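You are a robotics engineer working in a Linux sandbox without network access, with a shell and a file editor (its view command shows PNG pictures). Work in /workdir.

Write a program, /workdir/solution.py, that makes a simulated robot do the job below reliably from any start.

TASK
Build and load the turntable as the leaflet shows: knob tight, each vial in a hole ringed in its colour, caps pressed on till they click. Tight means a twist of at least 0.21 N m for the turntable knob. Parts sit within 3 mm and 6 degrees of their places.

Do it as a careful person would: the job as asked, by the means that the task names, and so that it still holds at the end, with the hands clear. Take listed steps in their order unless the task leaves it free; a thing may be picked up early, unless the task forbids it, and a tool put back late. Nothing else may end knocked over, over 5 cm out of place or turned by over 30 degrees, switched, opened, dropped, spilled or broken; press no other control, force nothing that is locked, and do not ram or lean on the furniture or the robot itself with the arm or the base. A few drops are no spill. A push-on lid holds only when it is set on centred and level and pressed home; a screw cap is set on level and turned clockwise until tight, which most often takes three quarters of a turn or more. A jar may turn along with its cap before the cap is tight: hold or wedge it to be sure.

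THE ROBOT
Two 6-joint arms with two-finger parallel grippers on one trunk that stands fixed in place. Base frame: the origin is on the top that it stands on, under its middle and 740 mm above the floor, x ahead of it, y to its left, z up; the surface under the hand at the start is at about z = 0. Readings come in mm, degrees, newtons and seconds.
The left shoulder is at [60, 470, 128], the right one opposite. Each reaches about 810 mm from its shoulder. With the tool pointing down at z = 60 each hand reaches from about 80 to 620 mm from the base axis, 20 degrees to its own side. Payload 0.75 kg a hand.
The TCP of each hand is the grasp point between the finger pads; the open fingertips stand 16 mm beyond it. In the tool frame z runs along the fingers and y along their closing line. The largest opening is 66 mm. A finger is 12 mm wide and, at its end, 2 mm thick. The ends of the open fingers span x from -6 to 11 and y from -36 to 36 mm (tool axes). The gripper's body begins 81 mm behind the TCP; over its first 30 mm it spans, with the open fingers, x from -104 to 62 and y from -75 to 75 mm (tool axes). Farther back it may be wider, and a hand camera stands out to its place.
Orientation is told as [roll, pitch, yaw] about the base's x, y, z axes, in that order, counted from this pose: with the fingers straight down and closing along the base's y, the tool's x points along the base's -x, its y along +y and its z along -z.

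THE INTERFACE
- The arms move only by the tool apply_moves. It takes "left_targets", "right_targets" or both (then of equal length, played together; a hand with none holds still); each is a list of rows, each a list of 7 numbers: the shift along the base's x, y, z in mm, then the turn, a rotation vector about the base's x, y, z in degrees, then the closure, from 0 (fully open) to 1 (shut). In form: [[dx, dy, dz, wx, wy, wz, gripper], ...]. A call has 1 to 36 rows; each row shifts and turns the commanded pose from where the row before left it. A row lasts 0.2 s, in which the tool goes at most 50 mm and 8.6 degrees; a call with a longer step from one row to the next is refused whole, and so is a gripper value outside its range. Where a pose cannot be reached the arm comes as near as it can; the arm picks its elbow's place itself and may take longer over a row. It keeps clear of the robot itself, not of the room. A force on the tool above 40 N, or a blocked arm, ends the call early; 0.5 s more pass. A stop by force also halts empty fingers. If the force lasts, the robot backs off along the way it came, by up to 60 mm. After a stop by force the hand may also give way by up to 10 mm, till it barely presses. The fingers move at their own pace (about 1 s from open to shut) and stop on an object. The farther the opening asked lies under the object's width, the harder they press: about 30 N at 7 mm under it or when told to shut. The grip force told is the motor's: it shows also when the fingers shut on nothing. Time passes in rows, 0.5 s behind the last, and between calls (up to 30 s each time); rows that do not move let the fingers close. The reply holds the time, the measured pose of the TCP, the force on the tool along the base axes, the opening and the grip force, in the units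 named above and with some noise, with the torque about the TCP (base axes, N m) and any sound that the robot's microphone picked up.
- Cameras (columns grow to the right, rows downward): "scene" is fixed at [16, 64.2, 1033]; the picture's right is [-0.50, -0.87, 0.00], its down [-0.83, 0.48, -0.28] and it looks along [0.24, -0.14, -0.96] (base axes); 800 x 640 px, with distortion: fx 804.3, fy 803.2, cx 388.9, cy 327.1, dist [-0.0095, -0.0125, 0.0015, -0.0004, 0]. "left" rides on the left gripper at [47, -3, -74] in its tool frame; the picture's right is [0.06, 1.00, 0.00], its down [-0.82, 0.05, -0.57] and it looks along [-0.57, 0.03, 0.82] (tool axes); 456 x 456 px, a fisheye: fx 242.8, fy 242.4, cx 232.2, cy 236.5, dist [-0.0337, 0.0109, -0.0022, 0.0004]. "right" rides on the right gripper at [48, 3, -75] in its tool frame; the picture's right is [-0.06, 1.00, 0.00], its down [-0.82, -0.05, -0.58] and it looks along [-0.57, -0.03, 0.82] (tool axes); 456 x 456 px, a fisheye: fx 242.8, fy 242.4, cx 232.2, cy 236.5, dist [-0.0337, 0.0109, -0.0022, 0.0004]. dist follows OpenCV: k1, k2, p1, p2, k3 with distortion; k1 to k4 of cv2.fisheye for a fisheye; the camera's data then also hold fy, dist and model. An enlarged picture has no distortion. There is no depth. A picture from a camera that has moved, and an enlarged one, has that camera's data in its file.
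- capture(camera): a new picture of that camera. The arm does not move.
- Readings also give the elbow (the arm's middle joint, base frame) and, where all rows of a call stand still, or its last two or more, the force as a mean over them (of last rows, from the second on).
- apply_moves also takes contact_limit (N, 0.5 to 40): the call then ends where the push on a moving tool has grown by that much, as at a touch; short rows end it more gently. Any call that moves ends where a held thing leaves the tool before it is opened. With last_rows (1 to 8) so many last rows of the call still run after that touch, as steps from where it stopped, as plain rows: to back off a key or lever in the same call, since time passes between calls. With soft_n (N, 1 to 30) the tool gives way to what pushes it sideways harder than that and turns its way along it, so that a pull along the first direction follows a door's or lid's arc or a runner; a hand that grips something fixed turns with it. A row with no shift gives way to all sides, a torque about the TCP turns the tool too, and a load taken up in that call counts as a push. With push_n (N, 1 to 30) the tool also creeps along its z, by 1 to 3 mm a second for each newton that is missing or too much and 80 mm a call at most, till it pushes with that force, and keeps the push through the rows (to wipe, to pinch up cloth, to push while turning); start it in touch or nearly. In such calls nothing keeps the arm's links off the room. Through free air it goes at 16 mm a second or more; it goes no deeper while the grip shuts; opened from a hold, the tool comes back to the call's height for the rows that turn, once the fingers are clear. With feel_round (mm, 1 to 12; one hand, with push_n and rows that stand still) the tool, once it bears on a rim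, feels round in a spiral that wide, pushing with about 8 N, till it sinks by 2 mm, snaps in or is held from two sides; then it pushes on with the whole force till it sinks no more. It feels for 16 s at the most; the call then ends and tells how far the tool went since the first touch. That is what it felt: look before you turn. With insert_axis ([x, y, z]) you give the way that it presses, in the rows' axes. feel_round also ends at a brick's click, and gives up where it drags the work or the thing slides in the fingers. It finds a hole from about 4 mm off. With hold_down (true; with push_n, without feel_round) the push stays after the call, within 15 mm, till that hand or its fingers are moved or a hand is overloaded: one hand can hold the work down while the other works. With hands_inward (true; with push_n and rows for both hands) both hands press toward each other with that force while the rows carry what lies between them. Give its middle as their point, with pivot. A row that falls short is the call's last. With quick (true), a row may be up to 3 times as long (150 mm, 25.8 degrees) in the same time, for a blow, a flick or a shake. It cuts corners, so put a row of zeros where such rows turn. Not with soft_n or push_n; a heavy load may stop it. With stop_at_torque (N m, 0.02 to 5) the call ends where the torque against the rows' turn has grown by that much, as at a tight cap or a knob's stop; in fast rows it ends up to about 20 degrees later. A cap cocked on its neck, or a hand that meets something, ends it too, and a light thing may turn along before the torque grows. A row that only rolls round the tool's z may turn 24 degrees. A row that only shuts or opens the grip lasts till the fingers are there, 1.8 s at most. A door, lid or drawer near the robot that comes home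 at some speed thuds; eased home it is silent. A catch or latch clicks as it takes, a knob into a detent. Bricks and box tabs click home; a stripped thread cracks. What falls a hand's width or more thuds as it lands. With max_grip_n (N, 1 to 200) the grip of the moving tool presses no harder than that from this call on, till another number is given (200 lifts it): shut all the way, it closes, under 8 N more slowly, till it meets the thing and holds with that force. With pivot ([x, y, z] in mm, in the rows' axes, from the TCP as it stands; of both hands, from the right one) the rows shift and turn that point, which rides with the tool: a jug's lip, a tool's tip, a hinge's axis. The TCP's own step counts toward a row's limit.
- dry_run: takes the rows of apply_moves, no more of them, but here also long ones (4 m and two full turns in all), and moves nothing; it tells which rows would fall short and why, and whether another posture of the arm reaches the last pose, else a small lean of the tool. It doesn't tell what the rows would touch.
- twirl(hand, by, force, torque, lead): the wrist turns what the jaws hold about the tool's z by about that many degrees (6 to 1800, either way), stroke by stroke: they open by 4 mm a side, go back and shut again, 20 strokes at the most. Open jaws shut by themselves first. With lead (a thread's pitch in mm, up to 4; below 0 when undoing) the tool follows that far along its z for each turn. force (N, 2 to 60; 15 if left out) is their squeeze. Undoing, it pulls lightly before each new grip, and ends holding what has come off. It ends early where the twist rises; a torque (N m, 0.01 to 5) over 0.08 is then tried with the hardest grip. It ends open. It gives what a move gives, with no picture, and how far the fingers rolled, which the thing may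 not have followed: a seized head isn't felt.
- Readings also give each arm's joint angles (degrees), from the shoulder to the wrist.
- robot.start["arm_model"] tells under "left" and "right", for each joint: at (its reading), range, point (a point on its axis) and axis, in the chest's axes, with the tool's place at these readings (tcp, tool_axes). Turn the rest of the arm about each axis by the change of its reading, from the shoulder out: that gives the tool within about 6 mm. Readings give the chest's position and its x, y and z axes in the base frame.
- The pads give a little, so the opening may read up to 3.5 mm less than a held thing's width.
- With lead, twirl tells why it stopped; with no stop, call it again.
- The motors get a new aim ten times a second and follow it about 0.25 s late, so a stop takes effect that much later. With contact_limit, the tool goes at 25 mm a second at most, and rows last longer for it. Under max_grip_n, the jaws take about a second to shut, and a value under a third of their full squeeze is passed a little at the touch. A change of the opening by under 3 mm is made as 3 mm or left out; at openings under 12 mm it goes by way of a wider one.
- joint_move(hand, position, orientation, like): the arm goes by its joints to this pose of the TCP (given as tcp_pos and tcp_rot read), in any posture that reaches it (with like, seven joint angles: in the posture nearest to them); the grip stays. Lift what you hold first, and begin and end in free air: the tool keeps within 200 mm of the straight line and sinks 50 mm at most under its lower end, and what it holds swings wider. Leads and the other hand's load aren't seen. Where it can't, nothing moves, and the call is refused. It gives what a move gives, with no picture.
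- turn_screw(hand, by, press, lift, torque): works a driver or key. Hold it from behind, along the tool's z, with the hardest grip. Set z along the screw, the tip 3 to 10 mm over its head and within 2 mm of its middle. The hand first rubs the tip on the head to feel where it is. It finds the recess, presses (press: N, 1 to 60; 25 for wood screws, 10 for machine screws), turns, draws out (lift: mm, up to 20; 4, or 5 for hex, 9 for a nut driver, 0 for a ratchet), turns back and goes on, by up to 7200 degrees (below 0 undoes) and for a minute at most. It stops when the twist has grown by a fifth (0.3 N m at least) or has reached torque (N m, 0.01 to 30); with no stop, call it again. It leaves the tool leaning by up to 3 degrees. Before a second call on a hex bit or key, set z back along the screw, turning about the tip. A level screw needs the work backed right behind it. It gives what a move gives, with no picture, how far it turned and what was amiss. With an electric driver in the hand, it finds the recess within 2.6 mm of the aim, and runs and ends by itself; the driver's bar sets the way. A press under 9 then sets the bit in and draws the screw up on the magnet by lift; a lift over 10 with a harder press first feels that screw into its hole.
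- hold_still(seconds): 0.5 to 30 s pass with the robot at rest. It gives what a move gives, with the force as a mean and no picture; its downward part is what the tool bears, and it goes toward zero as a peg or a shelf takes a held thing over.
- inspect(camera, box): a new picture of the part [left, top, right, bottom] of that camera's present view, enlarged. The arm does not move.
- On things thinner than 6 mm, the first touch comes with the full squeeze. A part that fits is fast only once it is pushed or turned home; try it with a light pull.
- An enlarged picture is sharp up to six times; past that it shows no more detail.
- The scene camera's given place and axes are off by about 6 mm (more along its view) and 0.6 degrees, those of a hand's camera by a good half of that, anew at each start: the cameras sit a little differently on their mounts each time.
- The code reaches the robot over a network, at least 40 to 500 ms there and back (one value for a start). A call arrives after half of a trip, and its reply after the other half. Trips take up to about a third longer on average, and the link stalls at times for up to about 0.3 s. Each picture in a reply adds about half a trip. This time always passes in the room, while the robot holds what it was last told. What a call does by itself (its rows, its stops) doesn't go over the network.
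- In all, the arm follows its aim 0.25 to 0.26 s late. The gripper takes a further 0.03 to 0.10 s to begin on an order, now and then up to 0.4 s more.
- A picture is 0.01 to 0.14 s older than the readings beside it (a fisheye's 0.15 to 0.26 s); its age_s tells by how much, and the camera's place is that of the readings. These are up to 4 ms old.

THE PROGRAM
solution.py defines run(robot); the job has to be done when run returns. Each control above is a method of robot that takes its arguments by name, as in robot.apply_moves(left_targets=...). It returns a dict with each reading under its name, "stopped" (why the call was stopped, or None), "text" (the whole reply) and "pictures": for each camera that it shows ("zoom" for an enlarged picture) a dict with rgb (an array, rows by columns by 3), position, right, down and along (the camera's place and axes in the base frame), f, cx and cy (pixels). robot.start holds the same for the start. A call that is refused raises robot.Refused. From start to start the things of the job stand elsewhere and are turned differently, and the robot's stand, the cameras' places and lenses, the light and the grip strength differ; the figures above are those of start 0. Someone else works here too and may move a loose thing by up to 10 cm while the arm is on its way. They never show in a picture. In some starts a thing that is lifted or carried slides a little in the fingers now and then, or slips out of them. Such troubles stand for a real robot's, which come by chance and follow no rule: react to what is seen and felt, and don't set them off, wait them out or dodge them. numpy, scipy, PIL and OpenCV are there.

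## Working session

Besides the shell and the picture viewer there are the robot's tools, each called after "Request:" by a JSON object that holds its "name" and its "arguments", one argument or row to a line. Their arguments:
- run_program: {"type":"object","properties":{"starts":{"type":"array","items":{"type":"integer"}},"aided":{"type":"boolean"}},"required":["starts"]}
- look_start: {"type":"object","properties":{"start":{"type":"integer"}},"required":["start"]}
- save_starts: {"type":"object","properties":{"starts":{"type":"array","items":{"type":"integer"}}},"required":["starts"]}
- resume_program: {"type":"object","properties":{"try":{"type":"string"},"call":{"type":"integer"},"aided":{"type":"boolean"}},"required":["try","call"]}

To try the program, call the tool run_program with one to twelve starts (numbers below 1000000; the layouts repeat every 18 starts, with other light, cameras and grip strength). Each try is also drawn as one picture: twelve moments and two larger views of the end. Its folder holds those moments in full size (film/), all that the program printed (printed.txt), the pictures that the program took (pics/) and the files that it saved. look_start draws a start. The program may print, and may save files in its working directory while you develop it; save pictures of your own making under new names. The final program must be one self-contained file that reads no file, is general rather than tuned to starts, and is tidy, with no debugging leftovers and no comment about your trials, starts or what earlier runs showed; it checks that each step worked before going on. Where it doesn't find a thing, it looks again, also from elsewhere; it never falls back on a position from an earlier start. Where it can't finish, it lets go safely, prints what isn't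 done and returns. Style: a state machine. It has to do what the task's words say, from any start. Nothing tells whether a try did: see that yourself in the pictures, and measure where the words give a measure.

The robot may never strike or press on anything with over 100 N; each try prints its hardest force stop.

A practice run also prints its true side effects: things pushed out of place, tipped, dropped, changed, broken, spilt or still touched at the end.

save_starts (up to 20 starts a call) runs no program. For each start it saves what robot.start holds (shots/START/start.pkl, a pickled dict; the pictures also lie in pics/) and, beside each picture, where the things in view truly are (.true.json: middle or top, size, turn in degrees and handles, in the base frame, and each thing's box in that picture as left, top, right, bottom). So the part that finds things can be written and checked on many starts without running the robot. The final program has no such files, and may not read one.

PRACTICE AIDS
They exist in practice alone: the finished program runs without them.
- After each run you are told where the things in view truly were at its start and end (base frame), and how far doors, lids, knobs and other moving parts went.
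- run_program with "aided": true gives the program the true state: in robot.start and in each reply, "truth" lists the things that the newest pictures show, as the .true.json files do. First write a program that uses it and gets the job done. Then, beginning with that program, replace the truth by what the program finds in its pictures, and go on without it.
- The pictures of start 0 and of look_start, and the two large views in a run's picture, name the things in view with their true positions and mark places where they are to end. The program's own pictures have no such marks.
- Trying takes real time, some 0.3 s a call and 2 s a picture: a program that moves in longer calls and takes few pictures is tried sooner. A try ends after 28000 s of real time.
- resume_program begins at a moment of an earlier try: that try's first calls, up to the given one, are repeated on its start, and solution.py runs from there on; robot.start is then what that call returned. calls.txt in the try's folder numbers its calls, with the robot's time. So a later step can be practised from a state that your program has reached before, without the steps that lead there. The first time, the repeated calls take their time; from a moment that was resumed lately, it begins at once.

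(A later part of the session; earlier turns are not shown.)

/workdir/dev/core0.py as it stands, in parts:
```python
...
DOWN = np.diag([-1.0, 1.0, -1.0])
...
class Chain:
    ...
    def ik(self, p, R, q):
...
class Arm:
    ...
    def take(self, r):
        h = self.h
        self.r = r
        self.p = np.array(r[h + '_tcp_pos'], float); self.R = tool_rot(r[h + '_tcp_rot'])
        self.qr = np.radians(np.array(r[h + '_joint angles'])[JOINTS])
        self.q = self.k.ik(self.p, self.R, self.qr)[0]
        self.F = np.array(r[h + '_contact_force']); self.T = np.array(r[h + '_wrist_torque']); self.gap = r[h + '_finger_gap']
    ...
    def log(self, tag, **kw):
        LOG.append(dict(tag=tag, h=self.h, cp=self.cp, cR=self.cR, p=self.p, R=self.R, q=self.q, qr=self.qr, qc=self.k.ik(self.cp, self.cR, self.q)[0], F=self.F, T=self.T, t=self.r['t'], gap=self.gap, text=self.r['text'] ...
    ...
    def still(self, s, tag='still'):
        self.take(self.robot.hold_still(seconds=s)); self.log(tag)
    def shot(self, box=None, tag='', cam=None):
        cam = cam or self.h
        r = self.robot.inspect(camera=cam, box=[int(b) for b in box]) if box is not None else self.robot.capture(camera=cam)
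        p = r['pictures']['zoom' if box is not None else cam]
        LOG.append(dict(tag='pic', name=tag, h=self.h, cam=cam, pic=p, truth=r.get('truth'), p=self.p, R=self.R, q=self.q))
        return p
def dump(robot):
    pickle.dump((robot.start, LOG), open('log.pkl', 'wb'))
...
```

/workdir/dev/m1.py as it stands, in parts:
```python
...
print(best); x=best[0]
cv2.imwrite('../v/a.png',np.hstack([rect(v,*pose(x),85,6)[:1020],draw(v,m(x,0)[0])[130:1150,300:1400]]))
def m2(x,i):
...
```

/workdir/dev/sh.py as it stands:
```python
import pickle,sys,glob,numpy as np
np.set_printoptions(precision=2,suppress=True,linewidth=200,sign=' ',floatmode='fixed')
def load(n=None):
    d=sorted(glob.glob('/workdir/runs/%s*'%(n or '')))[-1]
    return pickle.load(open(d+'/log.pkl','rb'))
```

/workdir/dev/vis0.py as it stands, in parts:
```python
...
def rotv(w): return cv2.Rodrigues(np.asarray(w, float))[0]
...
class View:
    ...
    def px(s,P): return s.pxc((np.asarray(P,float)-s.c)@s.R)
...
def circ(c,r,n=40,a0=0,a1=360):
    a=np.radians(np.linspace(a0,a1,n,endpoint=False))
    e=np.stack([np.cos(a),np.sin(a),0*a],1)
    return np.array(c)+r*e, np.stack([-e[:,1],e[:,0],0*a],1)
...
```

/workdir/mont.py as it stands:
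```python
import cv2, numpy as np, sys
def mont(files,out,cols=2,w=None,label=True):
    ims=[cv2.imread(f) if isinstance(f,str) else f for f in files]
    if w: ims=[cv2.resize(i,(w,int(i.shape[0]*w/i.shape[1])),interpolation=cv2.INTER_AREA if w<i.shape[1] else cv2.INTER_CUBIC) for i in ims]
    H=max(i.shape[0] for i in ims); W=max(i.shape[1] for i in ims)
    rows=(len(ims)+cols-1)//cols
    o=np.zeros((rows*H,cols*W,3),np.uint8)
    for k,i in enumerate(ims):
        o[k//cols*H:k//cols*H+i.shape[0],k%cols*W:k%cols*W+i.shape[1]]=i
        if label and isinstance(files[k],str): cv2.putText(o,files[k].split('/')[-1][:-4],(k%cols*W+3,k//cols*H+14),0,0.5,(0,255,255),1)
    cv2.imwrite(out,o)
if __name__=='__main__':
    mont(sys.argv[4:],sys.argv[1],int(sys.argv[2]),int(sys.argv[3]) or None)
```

```bash
cd /workdir/dev; cat > m4.py <<'EOF'
from vis0 import *
from sh import *
st,L=load('005')
V={l['name']:View(l['pic']) for l in L if l['tag']=='pic' and l['cam']=='scene'}
def hit(v,uv,z):
    d=v.R@np.r_[(np.array(uv)-v.pp)/v.f,1]; return v.c+d*(z-v.c[2])/d[2]
def side(v,c,w,z0,z1,res,step=5):
    d=c-v.c; d[2]=0; d/=np.linalg.norm(d); e=np.array([d[1],-d[0],0])
    X,Z=np.meshgrid(np.arange(-w,w,1/res),np.arange(z1,z0,-1/res))
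    uv=v.px(np.r_[c[:2],0]+X[...,None]*e+Z[...,None]*np.array([0,0,1.])).astype(np.float32)
    im=cv2.remap(v.rgb[...,::-1].copy(),uv[...,0],uv[...,1],cv2.INTER_CUBIC); im=np.clip((im/255.)**.8*330,0,255).astype(np.uint8)
    for z in range(int(np.ceil(z0)),int(z1)+1):
        y=int((z1-z)*res); cv2.line(im,(0,y),(14 if z%5==0 else 6,y),(0,0,255),1)
        if z%5==0:
            cv2.putText(im,str(z),(16,y+4),0,.45,(0,0,255)); im[min(y,len(im)-1),40::6]=(0,0,255)
    for x in range(-int(w),int(w)+1):
        u=int((x+w)*res); cv2.line(im,(u,0),(u,14 if x%5==0 else 6),(0,0,255),1)
        if x%5==0: im[::6,min(u,im.shape[1]-1)]=(0,0,255)
    return im
v=V['base']
c=hit(v,[385,203],69); print(c)
def m(x,i):
    P,T=circ([x[0],x[1],x[2]],82,64); d=v.c-x[:3]; d[2]=0; d/=np.linalg.norm(d); k=(P-x[:3])@d<10
    if i==0 and not hasattr(m,'k'): m.k=k
    return P[m.k],T[m.k]
ims=[side(v,c,14,15,75,16)]
v2=V['vial']; ims.append(side(v2,hit(v2,[389,222],45),14,-8,52,16))
v2=V['knob']; ims.append(side(v2,hit(v2,[393.3,303.7],16),20,-15,45,16))
v2=V['cap']; ims.append(side(v2,hit(v2,[379.7,299],12.7),14,-15,45,16))
cv2.imwrite('../v/a.png',np.hstack(ims))
for nm,uv in (('p1',[274,252]),('p2',[498,249]),('p3',[425,338])):
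    for z in (44,46,48):
        d=hit(v,uv,z)-c; print(nm,z,np.hypot(d[0],d[1]).round(2),np.degrees(np.arctan2(d[1],d[0])).round(1))
for uv in ([111,461],[126,443],[154,461]):
    d=hit(v,uv,22)-c; print(np.hypot(d[0],d[1]).round(2),np.degrees(np.arctan2(d[1],d[0])).round(1))
EOF
python3 m4.py
```

```text
[ 274.11   34.84   69.00]
p1 44 39.39 88.7
p1 46 36.21 93.5
p1 48 33.32 99.2
p2 44 39.77 0.3
p2 46 36.59 -4.4
p2 48 33.7 -10.0
p3 44 24.08 -113.4
p3 46 28.04 -116.7
p3 48 32.07 -119.2
75.89 166.7
68.77 161.6
67.82 171.4
```

View /workdir/v/a.png

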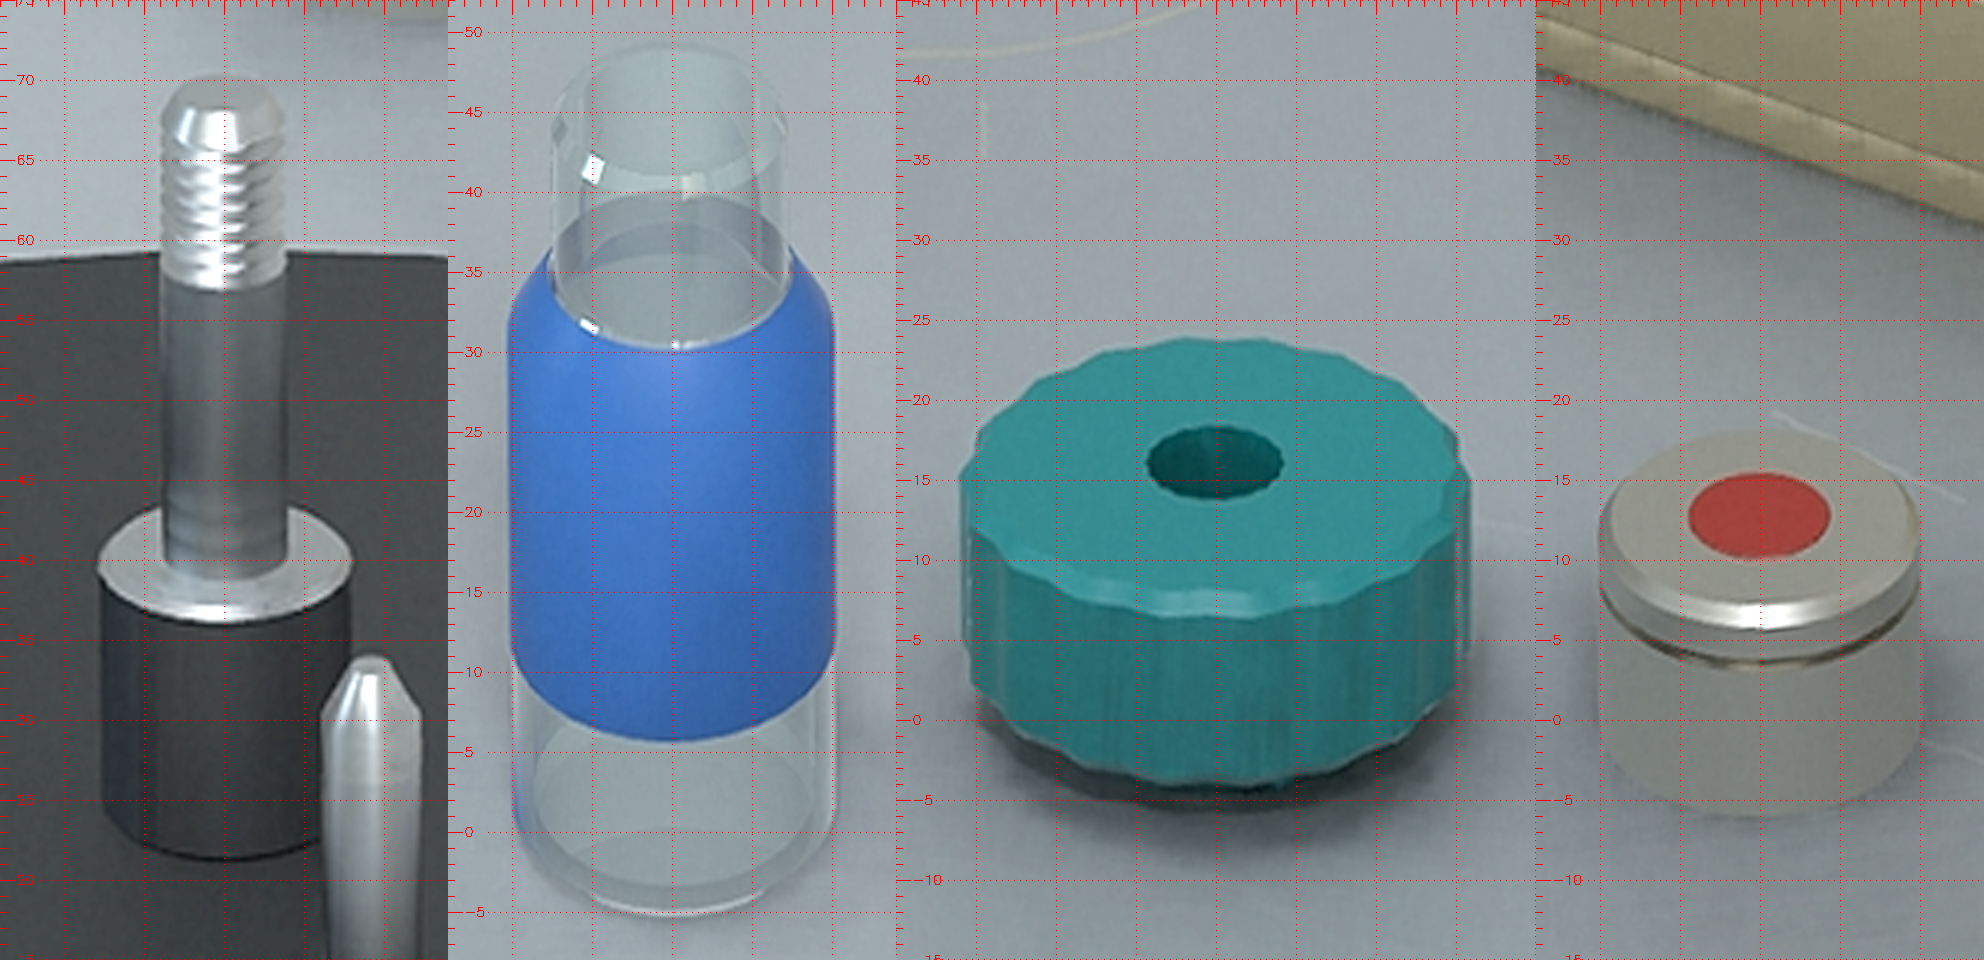

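```bash
cd /workdir
cat > dev/e5.py <<'EOF'
def leanR(yaw, lean): return rotv([0,0,np.radians(yaw)]) @ rotv([0,-np.radians(lean),0]) @ DOWN
def run(robot):
    A = {h: Arm(robot, h) for h in ('left','right')}
    def jm(a, P, yaw=0, lean=0):
        R = leanR(yaw, lean); rpy = Rot.from_matrix(R @ DOWN).as_euler('xyz', degrees=True)
        q = a.k.ik(np.array(P,float), R, np.radians([40,0,100,0,80,40]))[0]
        like = list(map(float,np.insert(np.degrees(q), 2, 0)))
        try:
            r = robot.joint_move(hand=a.h, position=list(map(float,P)), orientation=list(map(float,rpy)), like=like)
        except robot.Refused as e:
            print(P, yaw, lean, str(e)[:150]); return False
        a.take(r); a.cp = np.array(P,float); a.cR = R; a.log('jm'); a.still(1); return True
    L, R = A['left'], A['right']
    jm(L, [260, 380, 260])
    for P, yaw, lean in (([330,-60,200],0,0),([330,-60,170],70,0),([300,-60,170],-50,15),([380,-110,170],30,-20),([430,-160,230],0,0),([440,-380,230],0,0),([250,-360,230],0,0),([190,-170,230],0,0),([130,-240,230],130,0)):
        if jm(R, P, yaw, lean): R.shot(None, 'sweep')
    R.shot([110,130,350,300], 'fingers')
    jm(R, [260,-380,260])
    for P, yaw, lean in (([360,200,200],0,0),([360,200,170],-70,0),([320,200,170],50,15),([380,140,170],-30,-20),([400,100,230],0,0),([200,190,230],0,0),([130,240,230],-130,0)):
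        if jm(L, P, yaw, lean): L.shot(None, 'sweep')
    L.shot([110,130,350,300], 'fingers')
    jm(L, [260, 380, 260])
    L.shot(None, 'scene', 'scene')
    dump(robot)
EOF
cat dev/core0.py dev/e5.py > solution.py
```

```text
(no output)
```

Request:
{"name": "run_program", "arguments": {
  "starts": [0,2,6,10,13,17],
  "aided": true
}}

```text
start 0: the program ran to its end; ended at 72 s after 57 calls; force stops 0; side effects: none; picture: runs/008_start0/film.png
truly, at the start (base frame, mm): turntable base middle [352.0, -14.0, 35.0], turned -102.0 degrees; brass spacer middle [212.0, 227.0, 8.0], turned -121.0 degrees; brass spacer middle [219.0, 154.0, 8.0], turned -11.0 degrees; brass spacer middle [89.0, -3.0, 8.0], turned -9.0 degrees; hole plate middle [357.0, 211.0, 9.0], turned 168.0 degrees; blue banded vial middle [481.0, -348.0, 23.0], turned -125.0 degrees; orange banded vial middle [186.0, -111.0, 23.0], turned -65.0 degrees; green banded vial middle [99.0, -313.0, 23.0], turned 150.0 degrees; orange banded vial middle [187.0, -183.0, 23.0], turned 112.0 degrees; green banded vial middle [255.0, -219.0, 23.0], turned 102.0 degrees; blue banded vial middle [203.0, -375.0, 23.0], turned 137.0 degrees; turntable knob middle [211.0, 77.0, 8.0], turned 159.0 degrees; snap cap middle [224.0, -268.0, 6.0], turned -34.0 degrees; snap cap middle [143.0, -297.0, 6.0], turned -138.0 degrees; snap cap middle [322.0, -450.0, 6.0], turned -2.0 degrees; snap cap middle [63.0, -65.0, 6.0], turned -33.0 degrees
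truly, at the end (base frame, mm): turntable base middle [352.0, -14.0, 35.0], turned -102.0 degrees; brass spacer middle [212.0, 227.0, 8.0], turned -121.0 degrees; brass spacer middle [219.0, 154.0, 8.0], turned -11.0 degrees; brass spacer middle [89.0, -3.0, 8.0], turned -9.0 degrees; hole plate middle [357.0, 211.0, 9.0], turned 168.0 degrees; blue banded vial middle [481.0, -348.0, 23.0], turned -125.0 degrees; orange banded vial middle [186.0, -111.0, 23.0], turned -65.0 degrees; green banded vial middle [99.0, -313.0, 23.0], turned 150.0 degrees; orange banded vial middle [187.0, -183.0, 23.0], turned 112.0 degrees; green banded vial middle [255.0, -219.0, 23.0], turned 102.0 degrees; blue banded vial middle [203.0, -375.0, 23.0], turned 137.0 degrees; turntable knob middle [211.0, 77.0, 8.0], turned 159.0 degrees; snap cap middle [224.0, -268.0, 6.0], turned -34.0 degrees; snap cap middle [143.0, -297.0, 6.0], turned -138.0 degrees; snap cap middle [322.0, -450.0, 6.0], turned -2.0 degrees; snap cap middle [63.0, -65.0, 6.0], turned -33.0 degrees

start 2: the program ran to its end; ended at 73 s after 57 calls; force stops 0; side effects: none; picture: runs/008_start2/film.png
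truly, at the start (base frame, mm): turntable base middle [328.0, -25.0, 35.0], turned -4.0 degrees; brass spacer middle [232.0, -155.0, 8.0], turned -70.0 degrees; brass spacer middle [166.0, 45.0, 8.0], turned 168.0 degrees; brass spacer middle [178.0, 270.0, 8.0], turned 179.0 degrees; hole plate middle [337.0, 268.0, 9.0], turned -29.0 degrees; blue banded vial middle [162.0, -86.0, 23.0], turned -87.0 degrees; orange banded vial middle [316.0, -174.0, 23.0], turned -176.0 degrees; green banded vial middle [315.0, -344.0, 23.0], turned 90.0 degrees; orange banded vial middle [162.0, -374.0, 23.0], turned -179.0 degrees; green banded vial middle [631.0, -226.0, 23.0], turned -54.0 degrees; blue banded vial middle [173.0, -231.0, 23.0], turned 45.0 degrees; turntable knob middle [104.0, 134.0, 8.0], turned -85.0 degrees; snap cap middle [194.0, -34.0, 6.0], turned -3.0 degrees; snap cap middle [315.0, -302.0, 6.0], turned -5.0 degrees; snap cap middle [424.0, -143.0, 6.0], turned -19.0 degrees; snap cap middle [113.0, -229.0, 6.0], turned -59.0 degrees
truly, at the end (base frame, mm): turntable base middle [328.0, -25.0, 35.0], turned -4.0 degrees; brass spacer middle [232.0, -155.0, 8.0], turned -70.0 degrees; brass spacer middle [166.0, 45.0, 8.0], turned 168.0 degrees; brass spacer middle [178.0, 270.0, 8.0], turned 179.0 degrees; hole plate middle [337.0, 268.0, 9.0], turned -29.0 degrees; blue banded vial middle [162.0, -86.0, 23.0], turned -87.0 degrees; orange banded vial middle [316.0, -174.0, 23.0], turned -176.0 degrees; green banded vial middle [315.0, -344.0, 23.0], turned 90.0 degrees; orange banded vial middle [162.0, -374.0, 23.0], turned -179.0 degrees; green banded vial middle [631.0, -226.0, 23.0], turned -54.0 degrees; blue banded vial middle [173.0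, -231.0, 23.0], turned 45.0 degrees; turntable knob middle [104.0, 134.0, 8.0], turned -85.0 degrees; snap cap middle [194.0, -34.0, 6.0], turned -3.0 degrees; snap cap middle [315.0, -302.0, 6.0], turned -5.0 degrees; snap cap middle [424.0, -143.0, 6.0], turned -19.0 degrees; snap cap middle [113.0, -229.0, 6.0], turned -59.0 degrees

start 6: the program ran to its end; ended at 65 s after 57 calls; force stops 0; side effects: none; picture: runs/008_start6/film.png
truly, at the start (base frame, mm): turntable base middle [206.0, -60.0, 35.0], turned -81.0 degrees; brass spacer middle [-34.0, 148.0, 8.0], turned 101.0 degrees; brass spacer middle [55.0, 68.0, 8.0], turned 159.0 degrees; brass spacer middle [159.0, 70.0, 8.0], turned 104.0 degrees; hole plate middle [287.0, 191.0, 9.0], turned -90.0 degrees; blue banded vial middle [346.0, -113.0, 23.0], turned -148.0 degrees; orange banded vial middle [191.0, -286.0, 23.0], turned 94.0 degrees; green banded vial middle [417.0, -348.0, 23.0], turned 89.0 degrees; orange banded vial middle [147.0, -308.0, 23.0], turned -5.0 degrees; green banded vial middle [131.0, -362.0, 23.0], turned 36.0 degrees; blue banded vial middle [469.0, -244.0, 23.0], turned 10.0 degrees; turntable knob middle [276.0, 365.0, 8.0], turned 143.0 degrees; snap cap middle [106.0, 117.0, 6.0], turned -23.0 degrees; snap cap middle [332.0, -417.0, 6.0], turned -34.0 degrees; snap cap middle [-17.0, -149.0, 6.0], turned -35.0 degrees; snap cap middle [73.0, -172.0, 6.0], turned -1.0 degrees
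truly, at the end (base frame, mm): turntable base middle [206.0, -60.0, 35.0], turned -81.0 degrees; brass spacer middle [-34.0, 148.0, 8.0], turned 101.0 degrees; brass spacer middle [55.0, 68.0, 8.0], turned 159.0 degrees; brass spacer middle [159.0, 70.0, 8.0], turned 104.0 degrees; hole plate middle [287.0, 191.0, 9.0], turned -90.0 degrees; blue banded vial middle [346.0, -113.0, 23.0], turned -148.0 degrees; orange banded vial middle [191.0, -286.0, 23.0], turned 94.0 degrees; green banded vial middle [417.0, -348.0, 23.0], turned 89.0 degrees; orange banded vial middle [147.0, -308.0, 23.0], turned -5.0 degrees; green banded vial middle [131.0, -362.0, 23.0], turned 36.0 degrees; blue banded vial middle [469.0, -244.0, 23.0], turned 10.0 degrees; turntable knob middle [276.0, 365.0, 8.0], turned 143.0 degrees; snap cap middle [106.0, 117.0, 6.0], turned -23.0 degrees; snap cap middle [332.0, -417.0, 6.0], turned -34.0 degrees; snap cap middle [-17.0, -149.0, 6.0], turned -35.0 degrees; snap cap middle [73.0, -172.0, 6.0], turned -1.0 degrees

start 10: the program ran to its end; ended at 74 s after 57 calls; force stops 0; side effects: none; picture: runs/008_start10/film.png
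truly, at the start (base frame, mm): turntable base middle [350.0, -136.0, 35.0], turned -98.0 degrees; brass spacer middle [217.0, 118.0, 8.0], turned 108.0 degrees; brass spacer middle [83.0, 27.0, 8.0], turned 3.0 degrees; brass spacer middle [271.0, 87.0, 8.0], turned -177.0 degrees; hole plate middle [405.0, 126.0, 9.0], turned -98.0 degrees; blue banded vial middle [579.0, -331.0, 23.0], turned 143.0 degrees; orange banded vial middle [156.0, -157.0, 23.0], turned 78.0 degrees; green banded vial middle [307.0, -400.0, 23.0], turned 154.0 degrees; orange banded vial middle [301.0, -476.0, 23.0], turned -63.0 degrees; green banded vial middle [322.0, -295.0, 23.0], turned -120.0 degrees; blue banded vial middle [491.0, -38.0, 23.0], turned -51.0 degrees; turntable knob middle [246.0, 33.0, 8.0], turned -140.0 degrees; snap cap middle [255.0, -318.0, 6.0], turned -80.0 degrees; snap cap middle [516.0, -403.0, 6.0], turned 93.0 degrees; snap cap middle [207.0, -269.0, 6.0], turned -141.0 degrees; snap cap middle [252.0, -432.0, 6.0], turned -144.0 degrees
truly, at the end (base frame, mm): turntable base middle [350.0, -136.0, 35.0], turned -98.0 degrees; brass spacer middle [217.0, 118.0, 8.0], turned 108.0 degrees; brass spacer middle [83.0, 27.0, 8.0], turned 3.0 degrees; brass spacer middle [271.0, 87.0, 8.0], turned -177.0 degrees; hole plate middle [405.0, 126.0, 9.0], turned -98.0 degrees; blue banded vial middle [579.0, -331.0, 23.0], turned 143.0 degrees; orange banded vial middle [156.0, -157.0, 23.0], turned 78.0 degrees; green banded vial middle [307.0, -400.0, 23.0], turned 154.0 degrees; orange banded vial middle [301.0, -476.0, 23.0], turned -63.0 degrees; green banded vial middle [322.0, -295.0, 23.0], turned -120.0 degrees; blue banded vial middle [491.0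, -38.0, 23.0], turned -51.0 degrees; turntable knob middle [246.0, 33.0, 8.0], turned -140.0 degrees; snap cap middle [255.0, -318.0, 6.0], turned -80.0 degrees; snap cap middle [516.0, -403.0, 6.0], turned 93.0 degrees; snap cap middle [207.0, -269.0, 6.0], turned -141.0 degrees; snap cap middle [252.0, -432.0, 6.0], turned -144.0 degrees

start 13: the program ran to its end; ended at 68 s after 57 calls; force stops 0; side effects: none; picture: runs/008_start13/film.png
truly, at the start (base frame, mm): turntable base middle [288.0, -28.0, 35.0], turned -17.0 degrees; brass spacer middle [135.0, -19.0, 8.0], turned 109.0 degrees; brass spacer middle [428.0, -2.0, 8.0], turned -146.0 degrees; brass spacer middle [148.0, -95.0, 8.0], turned -46.0 degrees; hole plate middle [238.0, 296.0, 9.0], turned -118.0 degrees; blue banded vial middle [157.0, -161.0, 23.0], turned -45.0 degrees; orange banded vial middle [194.0, -404.0, 23.0], turned -100.0 degrees; green banded vial middle [443.0, -138.0, 23.0], turned 129.0 degrees; orange banded vial middle [200.0, -360.0, 23.0], turned -140.0 degrees; green banded vial middle [441.0, -216.0, 23.0], turned 76.0 degrees; blue banded vial middle [199.0, -228.0, 23.0], turned -67.0 degrees; turntable knob middle [201.0, 145.0, 8.0], turned -65.0 degrees; snap cap middle [250.0, 106.0, 6.0], turned 98.0 degrees; snap cap middle [404.0, -367.0, 6.0], turned 81.0 degrees; snap cap middle [249.0, -326.0, 6.0], turned -150.0 degrees; snap cap middle [-18.0, -255.0, 6.0], turned -94.0 degrees
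truly, at the end (base frame, mm): turntable base middle [288.0, -28.0, 35.0], turned -17.0 degrees; brass spacer middle [135.0, -19.0, 8.0], turned 109.0 degrees; brass spacer middle [428.0, -2.0, 8.0], turned -146.0 degrees; brass spacer middle [148.0, -95.0, 8.0], turned -46.0 degrees; hole plate middle [238.0, 296.0, 9.0], turned -118.0 degrees; blue banded vial middle [157.0, -161.0, 23.0], turned -45.0 degrees; orange banded vial middle [194.0, -404.0, 23.0], turned -100.0 degrees; green banded vial middle [443.0, -138.0, 23.0], turned 129.0 degrees; orange banded vial middle [200.0, -360.0, 23.0], turned -140.0 degrees; green banded vial middle [441.0, -216.0, 23.0], turned 76.0 degrees; blue banded vial middle [199.0, -228.0, 23.0], turned -67.0 degrees; turntable knob middle [201.0, 145.0, 8.0], turned -65.0 degrees; snap cap middle [250.0, 106.0, 6.0], turned 98.0 degrees; snap cap middle [404.0, -367.0, 6.0], turned 81.0 degrees; snap cap middle [249.0, -326.0, 6.0], turned -150.0 degrees; snap cap middle [-18.0, -255.0, 6.0], turned -94.0 degrees

start 17: the program ran to its end; ended at 75 s after 57 calls; force stops 0; side effects: none; picture: runs/008_start17/film.png
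truly, at the start (base frame, mm): turntable base middle [334.0, -139.0, 35.0], turned -80.0 degrees; brass spacer middle [145.0, -58.0, 8.0], turned 158.0 degrees; brass spacer middle [479.0, -48.0, 8.0], turned -24.0 degrees; brass spacer middle [184.0, -4.0, 8.0], turned -116.0 degrees; hole plate middle [305.0, 121.0, 9.0], turned -89.0 degrees; blue banded vial middle [302.0, -531.0, 23.0], turned -178.0 degrees; orange banded vial middle [261.0, -281.0, 23.0], turned -23.0 degrees; green banded vial middle [327.0, -358.0, 23.0], turned 79.0 degrees; orange banded vial middle [188.0, -265.0, 23.0], turned 63.0 degrees; green banded vial middle [189.0, -168.0, 23.0], turned -29.0 degrees; blue banded vial middle [189.0, -457.0, 23.0], turned -135.0 degrees; turntable knob middle [202.0, -80.0, 8.0], turned -143.0 degrees; snap cap middle [577.0, -397.0, 6.0], turned 115.0 degrees; snap cap middle [538.0, -483.0, 6.0], turned 77.0 degrees; snap cap middle [281.0, -405.0, 6.0], turned 81.0 degrees; snap cap middle [463.0, -480.0, 6.0], turned -122.0 degrees
truly, at the end (base frame, mm): turntable base middle [334.0, -139.0, 35.0], turned -80.0 degrees; brass spacer middle [145.0, -58.0, 8.0], turned 158.0 degrees; brass spacer middle [479.0, -48.0, 8.0], turned -24.0 degrees; brass spacer middle [184.0, -4.0, 8.0], turned -116.0 degrees; hole plate middle [305.0, 121.0, 9.0], turned -89.0 degrees; blue banded vial middle [302.0, -531.0, 23.0], turned -178.0 degrees; orange banded vial middle [261.0, -281.0, 23.0], turned -23.0 degrees; green banded vial middle [327.0, -358.0, 23.0], turned 79.0 degrees; orange banded vial middle [188.0, -265.0, 23.0], turned 63.0 degrees; green banded vial middle [189.0, -168.0, 23.0], turned -29.0 degrees; blue banded vial middle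 [189.0, -457.0, 23.0], turned -135.0 degrees; turntable knob middle [202.0, -80.0, 8.0], turned -143.0 degrees; snap cap middle [577.0, -397.0, 6.0], turned 115.0 degrees; snap cap middle [538.0, -483.0, 6.0], turned 77.0 degrees; snap cap middle [281.0, -405.0, 6.0], turned 81.0 degrees; snap cap middle [463.0, -480.0, 6.0], turned -122.0 degrees
```

```bash
cd /workdir; ls runs; R=$(ls -d runs/*start6 | tail -1); python3 mont.py v/a.png 5 400 $(ls $R/pics/*.png | grep -v 000_)
```

```text
002_start9
003_start9
004_start10
005_start14
006_start10
007_start10
008_start0
008_start10
008_start13
008_start17
008_start2
008_start6
```

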